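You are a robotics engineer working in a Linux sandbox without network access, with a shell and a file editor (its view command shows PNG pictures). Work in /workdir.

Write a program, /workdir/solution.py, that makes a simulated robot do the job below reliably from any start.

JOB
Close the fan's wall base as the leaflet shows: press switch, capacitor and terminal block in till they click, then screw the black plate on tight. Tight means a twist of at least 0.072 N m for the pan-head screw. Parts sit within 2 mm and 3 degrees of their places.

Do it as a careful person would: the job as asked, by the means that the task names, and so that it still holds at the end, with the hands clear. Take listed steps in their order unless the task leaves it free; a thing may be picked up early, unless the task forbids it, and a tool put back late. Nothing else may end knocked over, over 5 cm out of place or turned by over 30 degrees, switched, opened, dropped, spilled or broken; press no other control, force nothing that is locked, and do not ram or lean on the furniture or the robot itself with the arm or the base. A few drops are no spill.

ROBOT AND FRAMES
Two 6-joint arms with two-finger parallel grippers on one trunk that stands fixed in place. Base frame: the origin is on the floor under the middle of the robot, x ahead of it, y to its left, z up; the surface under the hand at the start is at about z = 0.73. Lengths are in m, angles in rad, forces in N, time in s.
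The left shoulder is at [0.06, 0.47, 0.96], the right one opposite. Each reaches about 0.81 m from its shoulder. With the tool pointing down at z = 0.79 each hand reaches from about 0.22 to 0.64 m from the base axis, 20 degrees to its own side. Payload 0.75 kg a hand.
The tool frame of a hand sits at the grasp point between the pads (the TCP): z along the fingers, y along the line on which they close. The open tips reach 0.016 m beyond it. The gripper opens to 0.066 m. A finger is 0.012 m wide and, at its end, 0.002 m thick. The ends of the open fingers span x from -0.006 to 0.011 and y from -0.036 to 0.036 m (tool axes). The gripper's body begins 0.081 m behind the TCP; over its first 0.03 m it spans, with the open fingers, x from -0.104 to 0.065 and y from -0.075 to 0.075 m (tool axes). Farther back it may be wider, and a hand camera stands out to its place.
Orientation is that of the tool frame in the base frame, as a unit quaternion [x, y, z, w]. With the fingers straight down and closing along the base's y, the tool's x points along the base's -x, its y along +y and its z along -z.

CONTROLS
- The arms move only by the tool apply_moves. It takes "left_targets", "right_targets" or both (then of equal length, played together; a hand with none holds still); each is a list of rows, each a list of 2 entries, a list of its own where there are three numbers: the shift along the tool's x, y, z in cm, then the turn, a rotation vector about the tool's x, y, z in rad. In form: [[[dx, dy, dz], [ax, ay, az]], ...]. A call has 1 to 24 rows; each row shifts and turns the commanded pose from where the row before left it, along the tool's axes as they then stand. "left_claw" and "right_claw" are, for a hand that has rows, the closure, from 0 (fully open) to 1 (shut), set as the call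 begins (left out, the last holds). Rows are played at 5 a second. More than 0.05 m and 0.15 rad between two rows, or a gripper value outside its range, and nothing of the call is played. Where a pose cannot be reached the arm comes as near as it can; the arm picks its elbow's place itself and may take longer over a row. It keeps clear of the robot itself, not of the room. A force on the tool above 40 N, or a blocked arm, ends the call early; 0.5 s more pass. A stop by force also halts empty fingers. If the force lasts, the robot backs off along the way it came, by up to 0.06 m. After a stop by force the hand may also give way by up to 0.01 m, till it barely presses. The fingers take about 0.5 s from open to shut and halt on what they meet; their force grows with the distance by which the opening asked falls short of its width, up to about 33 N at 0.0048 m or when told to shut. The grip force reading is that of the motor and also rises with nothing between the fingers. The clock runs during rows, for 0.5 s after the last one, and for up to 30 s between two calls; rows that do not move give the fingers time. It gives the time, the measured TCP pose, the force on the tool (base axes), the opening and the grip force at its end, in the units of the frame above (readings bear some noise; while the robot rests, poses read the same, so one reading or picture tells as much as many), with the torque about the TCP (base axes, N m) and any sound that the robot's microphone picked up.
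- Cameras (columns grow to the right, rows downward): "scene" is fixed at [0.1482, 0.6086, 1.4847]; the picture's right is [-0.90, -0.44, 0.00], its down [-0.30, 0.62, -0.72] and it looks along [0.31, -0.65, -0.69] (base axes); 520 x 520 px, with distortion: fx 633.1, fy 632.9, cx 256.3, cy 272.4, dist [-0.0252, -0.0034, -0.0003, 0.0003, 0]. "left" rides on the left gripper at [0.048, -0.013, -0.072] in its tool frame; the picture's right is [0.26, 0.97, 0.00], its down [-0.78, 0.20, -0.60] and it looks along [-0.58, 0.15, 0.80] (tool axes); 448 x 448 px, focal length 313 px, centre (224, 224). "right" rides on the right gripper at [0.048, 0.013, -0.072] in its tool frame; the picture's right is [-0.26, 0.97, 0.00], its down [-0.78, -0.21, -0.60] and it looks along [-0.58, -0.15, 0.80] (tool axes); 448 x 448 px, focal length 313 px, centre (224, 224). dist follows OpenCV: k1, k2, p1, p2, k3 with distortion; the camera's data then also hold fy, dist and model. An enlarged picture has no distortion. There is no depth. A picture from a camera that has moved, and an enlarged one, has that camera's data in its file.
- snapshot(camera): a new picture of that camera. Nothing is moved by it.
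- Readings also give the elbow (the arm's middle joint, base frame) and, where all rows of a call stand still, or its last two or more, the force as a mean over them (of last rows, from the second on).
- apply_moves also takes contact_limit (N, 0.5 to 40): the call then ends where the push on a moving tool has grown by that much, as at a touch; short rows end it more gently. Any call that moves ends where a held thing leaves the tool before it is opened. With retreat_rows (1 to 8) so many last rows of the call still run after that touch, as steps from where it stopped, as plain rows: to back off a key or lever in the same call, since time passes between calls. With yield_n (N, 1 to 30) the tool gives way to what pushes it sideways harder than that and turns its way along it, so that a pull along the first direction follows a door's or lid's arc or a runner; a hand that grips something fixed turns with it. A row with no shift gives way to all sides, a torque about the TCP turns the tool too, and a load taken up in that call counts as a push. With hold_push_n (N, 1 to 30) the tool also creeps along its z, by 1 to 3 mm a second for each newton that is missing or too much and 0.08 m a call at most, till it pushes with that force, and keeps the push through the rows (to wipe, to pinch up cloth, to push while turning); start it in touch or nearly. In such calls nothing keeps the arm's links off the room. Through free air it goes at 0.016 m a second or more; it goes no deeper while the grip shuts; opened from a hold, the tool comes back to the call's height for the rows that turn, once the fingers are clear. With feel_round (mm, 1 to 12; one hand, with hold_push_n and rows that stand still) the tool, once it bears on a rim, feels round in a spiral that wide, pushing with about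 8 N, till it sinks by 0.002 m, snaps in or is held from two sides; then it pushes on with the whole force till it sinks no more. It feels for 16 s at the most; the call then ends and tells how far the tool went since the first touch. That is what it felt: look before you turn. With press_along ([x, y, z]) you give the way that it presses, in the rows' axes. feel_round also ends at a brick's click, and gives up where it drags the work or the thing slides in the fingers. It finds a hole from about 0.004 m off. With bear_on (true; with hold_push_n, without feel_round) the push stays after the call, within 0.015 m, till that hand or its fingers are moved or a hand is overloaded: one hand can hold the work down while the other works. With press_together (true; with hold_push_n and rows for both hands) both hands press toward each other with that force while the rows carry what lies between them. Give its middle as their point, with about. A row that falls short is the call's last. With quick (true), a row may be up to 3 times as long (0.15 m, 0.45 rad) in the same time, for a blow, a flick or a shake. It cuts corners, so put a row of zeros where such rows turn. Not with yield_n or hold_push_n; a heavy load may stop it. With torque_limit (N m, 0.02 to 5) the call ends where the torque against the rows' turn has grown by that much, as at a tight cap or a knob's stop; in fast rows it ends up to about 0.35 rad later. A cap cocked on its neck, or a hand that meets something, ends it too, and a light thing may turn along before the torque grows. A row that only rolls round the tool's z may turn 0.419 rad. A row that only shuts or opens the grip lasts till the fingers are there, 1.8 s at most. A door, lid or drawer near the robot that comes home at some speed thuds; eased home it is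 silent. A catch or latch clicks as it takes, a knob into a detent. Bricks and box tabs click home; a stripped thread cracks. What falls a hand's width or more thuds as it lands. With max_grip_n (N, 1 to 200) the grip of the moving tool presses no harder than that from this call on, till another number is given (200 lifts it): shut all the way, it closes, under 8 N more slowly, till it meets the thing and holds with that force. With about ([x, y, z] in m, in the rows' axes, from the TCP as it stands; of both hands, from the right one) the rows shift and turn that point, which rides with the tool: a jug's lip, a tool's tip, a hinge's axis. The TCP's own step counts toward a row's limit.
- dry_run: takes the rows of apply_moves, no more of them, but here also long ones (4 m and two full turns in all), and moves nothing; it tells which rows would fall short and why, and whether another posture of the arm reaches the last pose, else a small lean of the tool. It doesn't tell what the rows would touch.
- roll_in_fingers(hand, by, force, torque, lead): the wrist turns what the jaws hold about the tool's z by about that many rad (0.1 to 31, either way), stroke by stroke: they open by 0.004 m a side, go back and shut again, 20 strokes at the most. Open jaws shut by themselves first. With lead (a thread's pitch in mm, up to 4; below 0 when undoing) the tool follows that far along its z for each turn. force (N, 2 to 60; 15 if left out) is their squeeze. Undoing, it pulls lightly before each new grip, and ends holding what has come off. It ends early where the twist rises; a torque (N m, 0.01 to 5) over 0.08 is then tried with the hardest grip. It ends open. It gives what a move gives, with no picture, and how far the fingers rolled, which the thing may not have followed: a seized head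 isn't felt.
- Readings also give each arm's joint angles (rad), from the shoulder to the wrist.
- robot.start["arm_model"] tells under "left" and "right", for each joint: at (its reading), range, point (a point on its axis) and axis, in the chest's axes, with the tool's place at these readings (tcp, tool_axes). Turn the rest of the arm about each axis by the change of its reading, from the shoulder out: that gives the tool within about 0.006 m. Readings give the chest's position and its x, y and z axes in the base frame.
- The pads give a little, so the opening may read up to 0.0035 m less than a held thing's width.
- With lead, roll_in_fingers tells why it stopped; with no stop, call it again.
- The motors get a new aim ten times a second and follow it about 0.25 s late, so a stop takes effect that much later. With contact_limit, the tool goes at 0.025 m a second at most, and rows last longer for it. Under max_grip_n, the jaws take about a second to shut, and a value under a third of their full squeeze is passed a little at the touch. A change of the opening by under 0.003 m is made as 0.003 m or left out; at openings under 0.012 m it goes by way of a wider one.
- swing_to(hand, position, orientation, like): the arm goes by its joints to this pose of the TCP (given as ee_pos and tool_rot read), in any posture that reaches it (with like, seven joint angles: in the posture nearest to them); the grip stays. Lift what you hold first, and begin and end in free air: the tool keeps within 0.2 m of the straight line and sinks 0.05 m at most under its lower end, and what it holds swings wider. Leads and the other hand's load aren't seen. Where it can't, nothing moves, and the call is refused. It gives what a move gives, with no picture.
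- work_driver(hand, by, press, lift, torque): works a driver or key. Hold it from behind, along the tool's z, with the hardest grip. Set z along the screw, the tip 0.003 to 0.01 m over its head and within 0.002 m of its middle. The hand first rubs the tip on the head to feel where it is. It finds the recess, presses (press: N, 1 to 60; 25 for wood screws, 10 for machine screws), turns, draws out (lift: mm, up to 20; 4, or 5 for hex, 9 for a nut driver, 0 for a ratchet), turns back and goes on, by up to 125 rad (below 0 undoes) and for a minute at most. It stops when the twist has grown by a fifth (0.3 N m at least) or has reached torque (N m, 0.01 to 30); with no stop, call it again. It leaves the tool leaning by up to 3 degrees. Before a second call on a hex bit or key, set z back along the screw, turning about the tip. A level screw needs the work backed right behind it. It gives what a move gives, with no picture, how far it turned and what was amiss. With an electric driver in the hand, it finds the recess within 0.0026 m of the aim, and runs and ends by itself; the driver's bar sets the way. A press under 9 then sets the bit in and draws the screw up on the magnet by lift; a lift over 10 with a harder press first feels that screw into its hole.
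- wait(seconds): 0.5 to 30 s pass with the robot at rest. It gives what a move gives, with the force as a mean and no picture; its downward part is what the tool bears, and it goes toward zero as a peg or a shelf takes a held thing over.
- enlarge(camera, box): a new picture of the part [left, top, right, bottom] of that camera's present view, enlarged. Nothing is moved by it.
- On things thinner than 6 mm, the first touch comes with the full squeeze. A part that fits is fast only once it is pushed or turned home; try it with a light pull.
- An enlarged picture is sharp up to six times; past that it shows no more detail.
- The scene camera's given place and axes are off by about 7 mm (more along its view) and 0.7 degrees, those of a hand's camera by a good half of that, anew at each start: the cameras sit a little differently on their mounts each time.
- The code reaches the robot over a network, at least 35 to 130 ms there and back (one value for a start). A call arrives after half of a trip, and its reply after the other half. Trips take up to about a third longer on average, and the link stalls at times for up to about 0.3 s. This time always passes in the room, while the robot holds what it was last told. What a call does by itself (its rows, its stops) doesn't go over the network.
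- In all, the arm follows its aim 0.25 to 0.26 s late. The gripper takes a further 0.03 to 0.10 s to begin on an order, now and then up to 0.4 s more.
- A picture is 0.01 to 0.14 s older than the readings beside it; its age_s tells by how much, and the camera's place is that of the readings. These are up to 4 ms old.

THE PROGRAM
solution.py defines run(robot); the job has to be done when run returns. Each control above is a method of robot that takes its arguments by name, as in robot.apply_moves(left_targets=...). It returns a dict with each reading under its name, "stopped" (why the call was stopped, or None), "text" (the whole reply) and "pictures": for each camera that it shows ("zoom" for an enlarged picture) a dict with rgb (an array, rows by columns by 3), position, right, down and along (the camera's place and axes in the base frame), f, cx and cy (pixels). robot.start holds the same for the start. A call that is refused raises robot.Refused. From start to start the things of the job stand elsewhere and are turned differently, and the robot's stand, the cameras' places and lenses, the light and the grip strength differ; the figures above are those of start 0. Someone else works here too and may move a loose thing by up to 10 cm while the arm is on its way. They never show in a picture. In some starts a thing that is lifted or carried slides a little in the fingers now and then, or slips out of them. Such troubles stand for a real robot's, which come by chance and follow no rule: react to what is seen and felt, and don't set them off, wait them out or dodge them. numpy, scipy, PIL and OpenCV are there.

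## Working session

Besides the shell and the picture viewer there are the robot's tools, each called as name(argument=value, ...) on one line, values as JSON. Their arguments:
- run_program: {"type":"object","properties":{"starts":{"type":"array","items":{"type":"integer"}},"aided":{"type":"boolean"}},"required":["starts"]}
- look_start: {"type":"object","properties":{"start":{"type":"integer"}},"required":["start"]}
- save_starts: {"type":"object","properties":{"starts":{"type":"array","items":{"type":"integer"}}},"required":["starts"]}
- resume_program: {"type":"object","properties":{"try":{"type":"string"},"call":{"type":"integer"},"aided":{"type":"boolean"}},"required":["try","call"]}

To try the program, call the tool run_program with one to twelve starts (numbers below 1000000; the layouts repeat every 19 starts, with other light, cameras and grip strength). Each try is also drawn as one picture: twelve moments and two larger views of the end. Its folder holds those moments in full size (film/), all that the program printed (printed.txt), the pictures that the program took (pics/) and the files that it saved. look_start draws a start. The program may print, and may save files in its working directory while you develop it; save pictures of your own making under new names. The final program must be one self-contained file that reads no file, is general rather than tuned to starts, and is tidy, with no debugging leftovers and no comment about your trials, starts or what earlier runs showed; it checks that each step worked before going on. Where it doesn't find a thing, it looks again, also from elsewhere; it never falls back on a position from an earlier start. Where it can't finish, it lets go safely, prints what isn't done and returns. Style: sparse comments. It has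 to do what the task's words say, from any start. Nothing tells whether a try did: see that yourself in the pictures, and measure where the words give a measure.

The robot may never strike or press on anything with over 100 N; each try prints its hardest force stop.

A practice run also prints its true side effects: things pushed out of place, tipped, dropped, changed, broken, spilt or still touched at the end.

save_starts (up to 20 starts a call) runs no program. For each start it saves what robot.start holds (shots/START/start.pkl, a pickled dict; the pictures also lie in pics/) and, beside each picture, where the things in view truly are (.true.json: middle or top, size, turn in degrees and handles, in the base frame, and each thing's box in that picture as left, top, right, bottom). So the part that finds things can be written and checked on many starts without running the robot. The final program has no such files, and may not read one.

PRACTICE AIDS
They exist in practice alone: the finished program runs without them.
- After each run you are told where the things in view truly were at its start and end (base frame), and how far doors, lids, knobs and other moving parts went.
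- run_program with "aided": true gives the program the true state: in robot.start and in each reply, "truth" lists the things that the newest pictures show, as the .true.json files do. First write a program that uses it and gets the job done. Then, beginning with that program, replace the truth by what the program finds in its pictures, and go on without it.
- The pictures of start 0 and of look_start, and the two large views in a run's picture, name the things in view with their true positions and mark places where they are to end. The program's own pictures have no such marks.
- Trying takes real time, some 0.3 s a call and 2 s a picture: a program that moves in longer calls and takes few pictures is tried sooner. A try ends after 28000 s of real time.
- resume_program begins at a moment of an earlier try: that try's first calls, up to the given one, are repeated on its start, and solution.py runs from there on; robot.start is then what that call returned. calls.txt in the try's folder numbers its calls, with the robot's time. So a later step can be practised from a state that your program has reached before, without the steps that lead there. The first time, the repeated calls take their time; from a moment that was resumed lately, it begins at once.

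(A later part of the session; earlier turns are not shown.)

```bash
cd /workdir && wc -l lib/*.py && cat mk.py && cat tmp/x4.py
```

```text
  117 lib/a_geom.py
  140 lib/b_arm.py
  285 lib/c_vision.py
   66 lib/d_things.py
  147 lib/d_types.py
   80 lib/e_world.py
  296 lib/f_rig.py
  141 lib/g_bench.py
  144 lib/h_hand.py
  112 lib/i_plate.py
  100 lib/j_job.py
   53 lib/z_dev.py
 1681 total
"""mk.py [--final] [extra files]: concatenates lib/[a-y]_*.py (+extras) into solution.py (or OUT=...)"""
import sys,glob,re,os
args=sys.argv[1:]; final='--final' in args; args=[a for a in args if a!='--final']
ck=[a for a in args if a.endswith('.ck')]; args=[a for a in args if a not in ck]
files=sorted(glob.glob('/workdir/lib/[a-y]_*.py'))+([] if final else ['/workdir/lib/z_dev.py'])+args
out='\n'.join(open(f).read().rstrip('\n')+'\n\n' for f in files)
import base64
if not final: out+='STATE=%r\n'%(base64.b64encode(open(ck[0],'rb').read()) if ck else None)
if final: out=''.join(l for l in out.splitlines(True) if not l.rstrip().endswith('# dbg'))
open(os.environ.get('OUT','/workdir/solution.py'),'w').write(out.rstrip('\n')+'\n')
def run(robot):
    LOGF[0]=open('out.txt','w'); robot=Spy(robot); job=Job(robot); rig=job.rig
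    try:
        job.get_ready(); job.bring_near(); log('dragged',rig.places,robot.n,robot.time)
        job.bench.survey((*PARTS,SCREW)); save(job,'surveyed')
        for kind in PARTS:
            job.set_in(kind); job.press_home(kind); log('done',kind.name,robot.n,robot.time)
        P=carry(rig.housing,Z*.04); s=rig.look(rig.left,P,.2,side=(-.6,.3,1)); s.zoom(P,.1); keep(rig,s,'set')
        rig.park(rig.left); save(job,'parts')
        job.bench.view_housing(rig.right,.22); job.plate.lay_on()
        for side in (Z,(-1,-.3,1)):
            job.bench.view_housing(rig.right,.24,side=side)
        save(job,'plate')
    except Exception:
        import traceback; log(traceback.format_exc())
    finally:
        pickle.dump(KEPT,open('log.pkl','wb')); log('end',robot.n,robot.time)
```

```bash
cd /workdir && cat lib/a_geom.py lib/b_arm.py lib/c_vision.py
```

```text
"""Closes the fan's wall base: three parts pressed in, the plate laid on and screwed tight."""
import itertools

import cv2
import numpy as np
from scipy.linalg import block_diag
from scipy.spatial.transform import Rotation

MM = 1e-3
DEG = np.pi / 180
X, Y, Z = np.eye(3)
TABLE = 0.73


class Trouble(Exception):
    """A step that did not work."""


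# Geometry

def rot(v):
    return cv2.Rodrigues(np.asarray(v, float))[0]


def frame(p=(0, 0, 0), R=np.eye(3)):
    T = np.eye(4)
    T[:3, :3], T[:3, 3] = R, p
    return T


def flat_frame(x, y, yaw=0.0, z=TABLE):
    return frame((x, y, z), rot(Z * yaw))


def from_twist(x):
    return frame(x[:3], rot(x[3:]))


def twist(T):
    return np.r_[T[:3, 3], Rotation.from_matrix(T[:3, :3]).as_rotvec()]


def inv(T):
    return np.linalg.inv(T)


def carry(T, points):
    return np.asarray(points) @ np.swapaxes(T[..., :3, :3], -1, -2) + (T[:3, 3] if T.ndim == 2 else T[:, None, :3, 3])


def moved(T, by):
    T = T.copy()
    T[..., :3, 3] += by
    return T


def blend(A, B, share):
    return A @ from_twist(twist(inv(A) @ B) * share)


def yaw_of(T):
    return np.arctan2(T[1, 0], T[0, 0])


def norm(v):
    return np.linalg.norm(v, axis=-1)


def unit(v):
    return v / (norm(v)[..., None] + 1e-12)


def angle(a, b):
    return np.arccos(np.clip((unit(a) * unit(b)).sum(-1), -1, 1))


def wrap(a):
    return (a + np.pi) % (2 * np.pi) - np.pi


def heading(a):
    return np.array([np.cos(a), np.sin(a), 0.0])


def box(xs, ys, zs):
    """Corners of a box given in mm."""
    return np.array(list(itertools.product(xs, ys, zs))) * MM


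def drum(radius, zs, x=0, y=0, n=24):
    """Corners of an upright cylinder given in mm."""
    a = np.arange(n) * 2 * np.pi / n
    return np.vstack([np.c_[x + radius * np.cos(a), y + radius * np.sin(a), np.full(n, z)] for z in zs]) * MM


def line(a, b, n):
    """Points and tangents along a straight edge given in mm."""
    a, b = np.array(a) * MM, np.array(b) * MM
    return np.c_[a + (b - a) * ((np.arange(n) + 0.5) / n)[:, None], np.tile(unit(b - a), (n, 1))]


def arc(centre, radius, n, start=0.0, end=2 * np.pi):
    a = start + (end - start) * (np.arange(n) + 0.5) / n
    return np.c_[(centre + radius * np.c_[np.cos(a), np.sin(a), 0 * a]) * MM, -np.sin(a), np.cos(a), 0 * a]


def outline(corners, n):
    return np.vstack([line(a, b, n) for a, b in zip(corners, np.roll(corners, -1, 0))])


def oblong(x, y, z, half_x, half_y, n):
    return outline([(x + a * half_x, y + b * half_y, z) for a, b in ((1, -1), (1, 1), (-1, 1), (-1, -1))], n)


def reverse(edges):
    return edges * [1, 1, 1, -1, -1, -1]

# The arms

LOW = np.array([-3.054, -1.815, 0.42, -3.054, 0.25, -3.054])
HIGH = np.array([3.054, 1.2217, 3.1067, 3.054, 2.199, 3.054])
STIFFNESS = np.array([200, 360, 330, 105, 100, 25.0])
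SAG = np.array([0, 2.8, 3.0, 9.5, 9.8, 18]) * 1e-3
STICTION = np.array([5.2, 8, 9.7, 2.6, 2.8, 4]) * 1e-3
UPPER_ARM, FOREARM, HAND = np.array([0.05955, 0, 0.3]), 0.3, 0.1997
MOUNTS = {"left": (0.0483, -0.0128, -0.0729, -0.5440, -0.4187, 1.2639),
          "right": (0.0483, 0.0128, -0.0726, -0.4487, -0.5825, 1.7595)}
WIDEST = 0.066
LIMB_POINTS = 9
TIP = np.array([3.7, 0, 15.4]) * MM
DOWN = np.diag([-1.0, 1, -1])


def leaning(toward, lean, roll=0.0):
    """Tool axes: pointing down, leaning toward a heading, rolled about the fingers."""
    return rot(Z * toward) @ rot(-Y * lean) @ DOWN @ rot(Z * roll)


class Arm:
    """Kinematics and servo model of one arm. Its joint vectors are the motors' readings."""

    def __init__(self, side, start):
        self.side = side
        self.sign = -1.0 if side == "left" else 1.0
        self.shoulder = np.array(start["chest position"]) + (0.06, -0.47 * self.sign, 0)
        self.mount = from_twist(np.array(MOUNTS[side]))
        self.errors = np.r_[np.zeros(13), 0.2 * self.sign, 0, -3.3 * self.sign, -0.8, 0, 0] * 1e-3
        self.white, self.f = np.ones(3, np.float32), start["pictures"][side]["f"]
        self.trim, self.lead = np.zeros((3, 6)), np.zeros(6)
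        self.held = None
        self.read(start)
        self.command = self.q.copy()

    def chain(self, q):
        """Joint axes, points on them and the tool's pose."""
        R, p = np.eye(3), self.shoulder
        axes, points = [], []
        links = (0 * Z, UPPER_ARM, FOREARM * Z, 0 * Z, 0 * Z, HAND * Z)
        for a, axis, link in zip(q, (self.sign * Z, Y, Y, self.sign * Z, Y, self.sign * Z), links):
            axes.append(R @ axis)
            points.append(p)
            R = R @ rot(axis * a)
            p = p + R @ link
        return np.array(axes), np.array(points), frame(p, R)

    def jacobian(self, q, point=(0, 0, 0)):
        axes, points, T = self.chain(q)
        return np.c_[np.cross(axes, carry(T, point) - points), axes].T

    def weight(self, q):
        """Gravity's torque on each joint."""
        axes, p, T = self.chain(q)
        mass = np.array([0, 0.79, 0.32, 0.41, 0.115, 0.6])
        centres = np.array([p[0], p[1] + 0.68 * (p[2] - p[1]), p[2] + 0.35 * (p[3] - p[2]), p[2] + 0.84 * (p[3] - p[2]),
                            p[3] + 0.047 * T[:3, 2], carry(T, (-0.022, 0, -0.09))])
        moment = np.cumsum((mass[:, None] * centres)[::-1], 0)[::-1] - np.cumsum(mass[::-1])[::-1, None] * p
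        return -9.81 * (moment[:, 1] * axes[:, 0] - moment[:, 0] * axes[:, 1])

    def solve(self, T):
        """True joint angles for one or many poses, NaN beyond reach."""
        R = T[..., :3, :3]
        w = T[..., :3, 3] - HAND * R[..., 2] - self.shoulder - self.errors[18] * Z
        a, b, crank = norm(UPPER_ARM), FOREARM, np.arctan2(UPPER_ARM[0], UPPER_ARM[2])
        cosine = ((w ** 2).sum(-1) - a * a - b * b) / (2 * a * b)
        bend = np.arccos(np.where(abs(cosine) <= 1, cosine, np.nan))
        pan = np.arctan2(w[..., 1], w[..., 0])
        rise = np.arctan2(norm(w[..., :2]), w[..., 2]) - np.arctan2(b * np.sin(bend), a + b * np.cos(bend))
        pitch = rise + bend
        along = np.stack([np.cos(pan) * np.sin(pitch), np.sin(pan) * np.sin(pitch), np.cos(pitch)], -1)
        across = np.stack([-np.sin(pan), np.cos(pan), 0 * pan], -1)
        M = np.stack([np.cross(across, along), across, along], -2) @ R
        return np.stack([self.sign * pan, rise - crank, bend + crank, self.sign * np.arctan2(M[..., 1, 2], M[..., 0, 2]),
                         np.arccos(np.clip(M[..., 2, 2], -1, 1)), self.sign * np.arctan2(M[..., 2, 1], -M[..., 2, 0])], -1)

    def slack(self, T):
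        """How far the poses lie from the nearest joint limit; negative beyond reach."""
        q = self.solve(T) - self.errors[:6]
        return np.nan_to_num(np.minimum(q - LOW, HIGH - q).min(-1), nan=-1.0)

    def joints(self, T):
        if self.slack(T) < 0:
            raise Trouble(f"a place is beyond the {self.side} arm's reach")
        q = self.solve(T)
        return q - self.errors[:6] - self.errors[6:12] * self.weight(q - self.errors[:6])

    def pose(self, q=None, errors=None):
        """Where the tool truly is at these readings."""
        q = self.q if q is None else q
        e = self.errors if errors is None else errors
        return moved(self.chain(q + e[:6] + e[6:12] * self.weight(q))[2], e[18] * Z)

    def limbs(self, q):
        """Points along the middle of the forearm and the wrist."""
        _, p, T = self.chain(q + self.errors[:6])
        return np.vstack([np.linspace(p[2], p[3], LIMB_POINTS - 2), p[3] + np.outer([0.04, 0.08], T[:3, 2])])

    def lens(self, errors=None):
        return moved(from_twist((self.errors if errors is None else errors)[12:18]) @ moved(self.mount, -TIP), TIP)

    def read(self, reply):
        """Take the coarse joint readings and sharpen them with the tool's reading."""
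        q = np.delete(reply[self.side + "_joint angles"], 2)
        T = self.chain(q)[2]
        turn = (Rotation.from_quat(reply[self.side + "_tool_rot"]) * Rotation.from_matrix(T[:3, :3].T)).as_rotvec()
        weights = np.repeat([8, 0.5], 3)
        miss = np.r_[reply[self.side + "_ee_pos"] - T[:3, 3], turn] * weights
        J = self.jacobian(q) * weights[:, None]
        self.q = q + np.linalg.solve(J.T @ J + np.eye(6), J.T @ miss)
        self.gap = reply[self.side + "_finger_gap"]
        self.squeeze = reply[self.side + "_gripper_force"]

    def band(self, q):
        """How far a command leads each joint before friction lets it move."""
        return STICTION + np.array([0, 0.9e-3, 0, 0, 0, 0]) * abs(self.weight(q))

    def aim(self, q, way):
        """The command under which the joints come to rest at q, each arriving the given way."""
        return q - SAG * self.weight(q) + way * self.band(q) + self.trim[way.astype(int), np.arange(6)]

    def shift_for(self, step, point):
        """The plain shift of the command that carries a point of the tool by a small step."""
        slope, J, band = np.linalg.inv(self.jacobian(self.command))[:, :3], self.jacobian(self.q, point), self.band(self.q)
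        best = step
        for pitch in (1.2, 0.4, 0.12):
            shifts = best + pitch * MM * np.array(list(itertools.product(range(-7, 8), repeat=3)))
            lead = self.lead + shifts @ slope.T
            going = (lead - np.clip(lead, -band, band)) @ J.T
            cost = norm(going[:, :3] - step) + 0.012 * norm(going[:, 3:]) + 0.03 * norm(shifts - step)
            best = shifts[cost.argmin()]
        return best

    def learn(self, q, way):
        """Trim the servo model by what the last free move fell short."""
        miss = np.clip(q - self.q, -0.006, 0.006)
        self.trim[way.astype(int), np.arange(6)] += 0.7 * miss * (way != 0)
        self.trim = np.clip(self.trim, -0.012, 0.012)

# Pictures

def sample(image, uv):
    flat = np.asarray(uv, np.float32).reshape(-1, 2)
    grid = np.vstack([flat, np.zeros((512 - len(flat) % 512, 2), np.float32)]).reshape(-1, 512, 2)
    values = cv2.remap(image, grid, None, cv2.INTER_LINEAR, borderMode=cv2.BORDER_REPLICATE)
    return values.reshape((-1,) + image.shape[2:])[:len(flat)].reshape(uv.shape[:-1] + image.shape[2:])


def blur(image, sigma):
    return cv2.GaussianBlur(image, (0, 0), sigma)


def finger_sections(gap, side):
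    """Corners of a finger's cross-sections, from its tip to its root, in the tool's frame."""
    sections = ((15.4, -1.2, 8.6, 0, 2.4), (-25, -16, 16.8, 4, 19.8), (-42, -22, 21, 6, 27), (-50, -25, 27, 6.5, 29),
                (-58, -27, 28, 7, 30), (-81, -24, 22, 8, 32))
    return np.array([box((x0, x1), side * (np.array((y0, y1)) + gap / 2 / MM), (z,)) for z, x0, x1, y0, y1 in sections])


TONES = {
    "light": lambda r, g, b, level: (b / level) ** 1.3,
    "dark": lambda r, g, b, level: -((r + g + b) / 3 / level) ** 1.3,
    "grey": lambda r, g, b, level: np.clip(np.log((b + 12) / (r + 12)), -0.45, -0.05) * 2.5,
    "yellow": lambda r, g, b, level: (r + g - 2.8 * b) / 2 / level,
    "blue": lambda r, g, b, level: (b - r) / level,
    "any": lambda r, g, b, level: np.log(np.dstack([r + 20, b + 20, ((b + 15) / (r + 15)) ** 1.5])) * 0.6,
}


class View:
    """A picture with its camera's pose."""

    def __init__(self, picture, pose, white=1.0):
        self.rgb = picture["rgb"].astype(np.float32) / white
        self.size = len(self.rgb)
        self.f = picture["f"]
        self.centre = np.array([picture["cx"], picture["cy"]]) - 0.5
        self.pose = pose
        self.hidden = np.zeros(self.rgb.shape[:2], np.uint8)
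        self.tones = {}

    def tone(self, name):
        if name not in self.tones:
            self.tones[name] = TONES[name](*cv2.split(blur(self.rgb, 0.8)), blur(self.rgb.mean(2), 9) + 15)
        return self.tones[name]

    def detail(self, points):
        """How sharply the picture changes at some points."""
        if "detail" not in self.tones:
            scale = self.scale(points.mean(0)) * MM
            slope = np.gradient(blur(self.tone("any"), 0.2 * scale), axis=(0, 1))
            self.tones["detail"] = blur(np.minimum(np.sqrt(np.square(slope).sum((0, 3))) * scale, 0.5), 0.7 * scale)
        return sample(self.tones["detail"], self.project(points))

    def local(self, points):
        return (points - self.pose[:3, 3]) @ self.pose[:3, :3]

    def project(self, points):
        v = self.local(points)
        return self.centre + self.f * v[..., :2] / np.maximum(v[..., 2:], 0.004)

    def scale(self, point):
        """Pixels per metre at a point."""
        return self.f / max(self.local(point)[2], 0.01)

    def rays(self, uv):
        v = (np.asarray(uv) - self.centre) / self.f
        return np.concatenate([v, np.ones(v.shape[:-1] + (1,))], -1) @ self.pose[:3, :3].T

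    def on_level(self, uv, z):
        rays = self.rays(uv)
        return self.pose[:3, 3] + rays * (z - self.pose[2, 3]) / np.minimum(rays[..., 2:], -1e-3)

    def mask(self, solids, grow=0):
        mask = np.zeros_like(self.hidden)
        for corners in solids:
            uv = np.clip(self.project(corners), -2e4, 2e4)
            cv2.fillConvexPoly(mask, cv2.convexHull(np.round(uv * 8).astype(np.int32)), 1, shift=3)
        if grow >= 1:
            mask = cv2.dilate(mask, cv2.getStructuringElement(cv2.MORPH_ELLIPSE, (2 * int(grow) + 1,) * 2))
        return mask

    def hide_fingers(self, tool, gap, margin):
        pieces = [carry(tool, s[i:i + 2].reshape(-1, 3))
                  for s in (finger_sections(gap, -1), finger_sections(gap, 1)) for i in range(4)]
        self.hidden = self.mask(pieces, 2 + min(margin * self.f / 0.09, 25))

    def shows(self, uv, border=1):
        inside = (uv.min(-1) >= border) & (uv.max(-1) < self.size - 1 - border)
        u = np.clip(uv, 0, self.size - 1).astype(int)
        return inside & (self.hidden[u[..., 1], u[..., 0]] == 0)

    def find_edges(self, points, tangents, tone, reach):
        """Where, across each edge, the tone rises most toward its left; with normals and strengths."""
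        uv = self.project(points)
        along = unit(self.project(points + 1e-4 * tangents) - uv)
        normal = np.c_[along[:, 1], -along[:, 0]]
        steps = np.linspace(-reach - 1, reach + 1, int(min(4 * reach, 40)) + 5)
        across = uv[:, None] + normal[:, None] * steps[:, None]
        profile = sum(sample(self.tone(tone), across + k * along[:, None]) for k in (-1.2, 0, 1.2)) / 3
        spacing = steps[1] - steps[0]
        rise, steps = (profile[:, 2:] - profile[:, :-2]) / (2 * spacing), steps[1:-1]
        rise = norm(rise) if rise.ndim == 3 else rise
        peaks = (rise[:, 1:-1] >= rise[:, 2:]) & (rise[:, 1:-1] >= rise[:, :-2])
        k = np.argmax(peaks * rise[:, 1:-1] * np.exp(-0.5 * (steps[1:-1] / reach) ** 2), 1) + 1
        i = np.arange(len(k))
        a, b, c = rise[i, k - 1], rise[i, k], rise[i, k + 1]
        offset = steps[k] + spacing * np.clip(0.5 * (a - c) / np.minimum(a - 2 * b + c, -1e-9), -1, 1)
        found = uv + normal * offset[:, None]
        return found, normal, b * peaks[i, k - 1] * self.shows(found)


def fit(edges, views, T, spread, reaches, guess=None, floor=0.025):
    """Fit a model's pose to the edges in some views.

    edges(view, T) lists (tone, points and tangents in the model's frame); spread is the covariance of T, as a twist
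    in that frame; reaches are the search widths in m. Gives the pose, its information and the share of edges met.
    """
    first, prior = T, np.linalg.inv(spread)
    T = T if guess is None else guess
    information, share = np.zeros((6, 6)), 0.0
    for reach in reaches:
        matches, total = [], 0
        for view in views:
            for tone, E in edges(view, T):
                E = E[view.shows(view.project(carry(T, E[:, :3])), 3)]
                if len(E):
                    points = carry(T, E[:, :3])
                    pixels = max(1.5, reach * view.scale(points.mean(0)))
                    found, normal, strength = view.find_edges(points, E[:, 3:] @ T[:3, :3].T, tone, pixels)
                    ok = strength > floor
                    matches.append((view, E[ok, :3], found[ok], normal[ok], pixels))
                    total += len(E)
        if total < 8:
            return T, np.zeros((6, 6)), 0.0
        for _ in range(3):
            information, gradient, met = np.zeros((6, 6)), np.zeros(6), 0
            for view, P, found, normal, pixels in matches:
                v = view.local(carry(T, P))
                miss = ((view.centre + view.f * v[:, :2] / v[:, 2:] - found) * normal).sum(1)
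                pull = np.c_[normal, -(normal * v[:, :2]).sum(1) / v[:, 2]] * view.f / v[:, 2:]
                pull = pull @ view.pose[:3, :3].T @ T[:3, :3]
                J = np.c_[pull, np.cross(P, pull)]
                weight = 1 / (1 + (3 * miss / pixels) ** 2) ** 1.5 / (0.5 * pixels) ** 2
                information += J.T @ (J * weight[:, None])
                gradient += J.T @ (miss * weight)
                met += (abs(miss) < 0.6 * pixels).sum()
            T = T @ from_twist(-np.linalg.solve(information + prior, gradient + prior @ twist(inv(first) @ T)))
        share = met / total
    return T, information, share


def spread_of(shift, turn):
    return np.diag(np.r_[np.ones(3) * shift, np.ones(3) * turn] ** 2)


def spread_along(T, axes, sigmas):
    """The spread of a pose, given along the axes of another frame."""
    R = block_diag(*[T[:3, :3].T @ axes[:3, :3]] * 2)
    return R @ np.diag(sigmas) ** 2 @ R.T


def finger_edges(gap):
    edges = []
    for side in (-1, 1):
        corners = np.array([(16.8, 19.7, -25), (8.8, 2.9, 14.2), (7.6, -0.1, 15.35), (-0.2, -0.1, 15.4),
                            (-1.85, 0.1, 13.6), (-23.2, 6.13, -45)])
        corners = (corners + Y * gap / 2 / MM) * (1, side, 1)
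        E = np.vstack([line(corners[0], corners[1], 24), line(corners[2], corners[3], 12), line(corners[4], corners[5], 36)])
        edges.append(E if side > 0 else reverse(E))
    return np.vstack(edges)


def match_fingers(view, edges):
    """The shift of the tool under which its fingers' outline lies best on a view's edges."""
    tone = blur(view.tone("dark"), 1.5)
    steps = np.arange(-9, 9.1, 0.9) * MM
    shifts = np.array(list(itertools.product(steps, repeat=3)))
    uv = view.project(edges[::2, :3] + shifts[:, None])
    along = unit(view.project(edges[::2, :3] + 1e-4 * edges[::2, 3:]) - view.project(edges[::2, :3]))
    normal = 2 * np.c_[along[:, 1], -along[:, 0]]
    rise = np.clip(sample(tone, uv + normal) - sample(tone, uv - normal), -0.3, 0.3)
    return frame(shifts[np.argmax((rise * view.shows(uv)).sum(1))])


def silhouette(view, T, solids, spacing=5):
    """Each convex solid's share of the outline of their union, as edges in the model's frame."""
    hulls = []
    for corners in solids:
        uv = view.project(carry(T, corners))
        order = cv2.convexHull(uv.astype(np.float32), clockwise=True, returnPoints=False)[:, 0]
        hulls.append((corners[order], uv[order]))
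    edges = []
    for i, (corners, uv) in enumerate(hulls):
        run = np.r_[0, np.cumsum(norm(np.roll(uv, -1, 0) - uv))]
        at = np.arange(spacing / 2, min(run[-1], 4000), spacing)
        k = np.searchsorted(run, at) - 1
        side = (np.roll(corners, -1, 0) - corners)[k]
        points = corners[k] + side * ((at - run[k]) / (run[k + 1] - run[k]))[:, None]
        seen, keep = view.project(carry(T, points)), np.ones(len(at), bool)
        for _, other in hulls[:i] + hulls[i + 1:]:
            along = unit(np.roll(other, -1, 0) - other)
            keep &= ((seen[:, None] - other) * np.c_[along[:, 1], -along[:, 0]]).sum(-1).min(1) < -1
        edges.append(np.c_[points, unit(side)][keep])
    return edges


def overhead(view, centre, half, pitch):
    """Pixels of a view under a level square grid: rows run along y, columns along x."""
    steps = np.arange(-half, half + pitch / 2, pitch)
    points = np.stack(np.broadcast_arrays(steps[None], steps[:, None], 0.0), -1) + centre
    return points, view.project(points)


def match_level(view, solids, tone, poses, top, window, pitch=2 * MM):
    """Slide each pose level through a window; gives the one whose outline lies best on edges, and its score."""
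    best, half, n = (0.0, poses[0]), window + 0.17, int(window / pitch)
    for z in {round(T[2, 3], 4) for T in poses}:
        centre = np.r_[poses[0][:2, 3], z + top]
        points, uv = overhead(view, centre, half, pitch)
        image = blur(sample(view.tone(tone), uv), 1.2)
        seen = cv2.erode(view.shows(uv).astype(np.uint8), np.ones((5, 5)))
        slope = np.stack(np.gradient(image)[::-1], -1) * seen[..., None]
        slope /= norm(slope)[..., None] + 0.04
        for T in (T for T in poses if round(T[2, 3], 4) == z):
            E = np.vstack(silhouette(view, T, solids, 8 * MM * view.scale(centre)))
            a, b = (view.on_level(view.project(carry(T, E[:, :3] + k * E[:, 3:])), centre[2]) for k in (0, MM))
            cells = np.clip(np.round((a - points[0, 0])[:, :2] / pitch), n, len(image) - n - 1).astype(int)
            inward = unit(np.cross(Z, b - a))[:, :2].astype(np.float32)
            score = sum(slope[v - n:v + n + 1, u - n:u + n + 1] @ w for (u, v), w in zip(cells, inward)) / len(E)
            v, u = np.unravel_index(score.argmax(), score.shape)
            if score.max() > best[0]:
                best = score.max(), moved(T, np.array([u - n, v - n, 0]) * pitch)
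    return best[1], best[0]


def edge_maps(view, tone, centre, pitch, half):
    """How plainly the tone rises in each of 16 directions, on a grid of pixels round a point."""
    step = pitch * view.scale(centre)
    uv = view.project(centre) + step * np.dstack(np.meshgrid(*[np.arange(-half, half + 1)] * 2))
    image = np.atleast_3d(sample(blur(view.tone(tone), 0.6 * step), uv))
    slope = np.stack(np.gradient(image, axis=(0, 1))[::-1], -1)
    size, seen = np.sqrt((slope ** 2).sum((2, 3))), cv2.erode(view.shows(uv).astype(np.uint8), np.ones((3, 3)))
    maps = []
    for a in np.arange(16) * np.pi / 8:
        rise = slope @ heading(a)[:2]
        rise = norm(rise) if image.shape[2] > 1 else np.maximum(rise[..., 0], 0)
        plain = np.where(seen, (rise / (size + 1e-6)) ** 6 * size / (size + 0.05), 0.3)
        maps.append(blur(plain.astype(np.float32), 0.7))
    return maps


def match(views, edges, poses, size, window, pitch):
    """Shift each pose through a window; gives the scores and the poses that lie best on the views' edges, best first."""
    centre, n = poses[0][:3, 3], int(norm(np.array(window)) / pitch) + 1
    half = n + int(size / pitch)
    shifts = np.stack(np.meshgrid(*[np.arange(-w, w + 1e-6, 1.5 * pitch) for w in window]), -1).reshape(-1, 3)
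    totals = np.zeros((len(poses), len(shifts)), np.float32)
    for view in views:
        maps, origin, step = {}, view.project(centre), pitch * view.scale(centre)
        column, row = np.clip(np.round((view.project(centre + shifts) - origin) / step) + n, 0, 2 * n).astype(int).T
        for T, total in zip(poses, totals):
            score, count = np.zeros((2 * n + 1,) * 2, np.float32), 0
            for tone, E in edges(view, T):
                if tone not in maps:
                    maps[tone] = edge_maps(view, tone, centre, pitch, half)
                a, b = (view.project(carry(T, E[:, :3] + k * E[:, 3:])) for k in (0, 1e-4))
                ways = np.round(np.arctan2(a[:, 0] - b[:, 0], b[:, 1] - a[:, 1]) * 8 / np.pi).astype(int)
                for (u, v), way in zip(np.clip(np.round((a - origin) / step) + half, n, 2 * half - n).astype(int), ways):
                    score += maps[tone][way % 16][v - n:v + n + 1, u - n:u + n + 1]
                count += len(E)
            total += cv2.dilate(score, np.ones((3, 3)))[row, column] / (count + 4) / len(views)
    best = [(total.max(), moved(T, shifts[total.argmax()])) for T, total in zip(poses, totals)]
    return sorted(best, key=lambda item: -item[0])


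def blobs(view, tone, sigma, floor, covered):
    """Pixels where a tone stands out from its surroundings, the strongest first."""
    image, seen = view.tone(tone), (1 - (view.hidden | covered)).astype(np.float32)
    near, far = (blur(image * seen, s) / (blur(seen, s) + 0.01) for s in (sigma, 2.5 * sigma))
    response = (near - far) * (blur(seen, sigma) > 0.7)
    v, u = np.nonzero((response > floor) & (response == cv2.dilate(response, np.ones((int(3 * sigma) | 1,) * 2))))
    log("blobs", tone, np.sort(response[v, u])[::-1][:8])  # dbg
    return np.c_[u, v][np.argsort(-response[v, u])]
```

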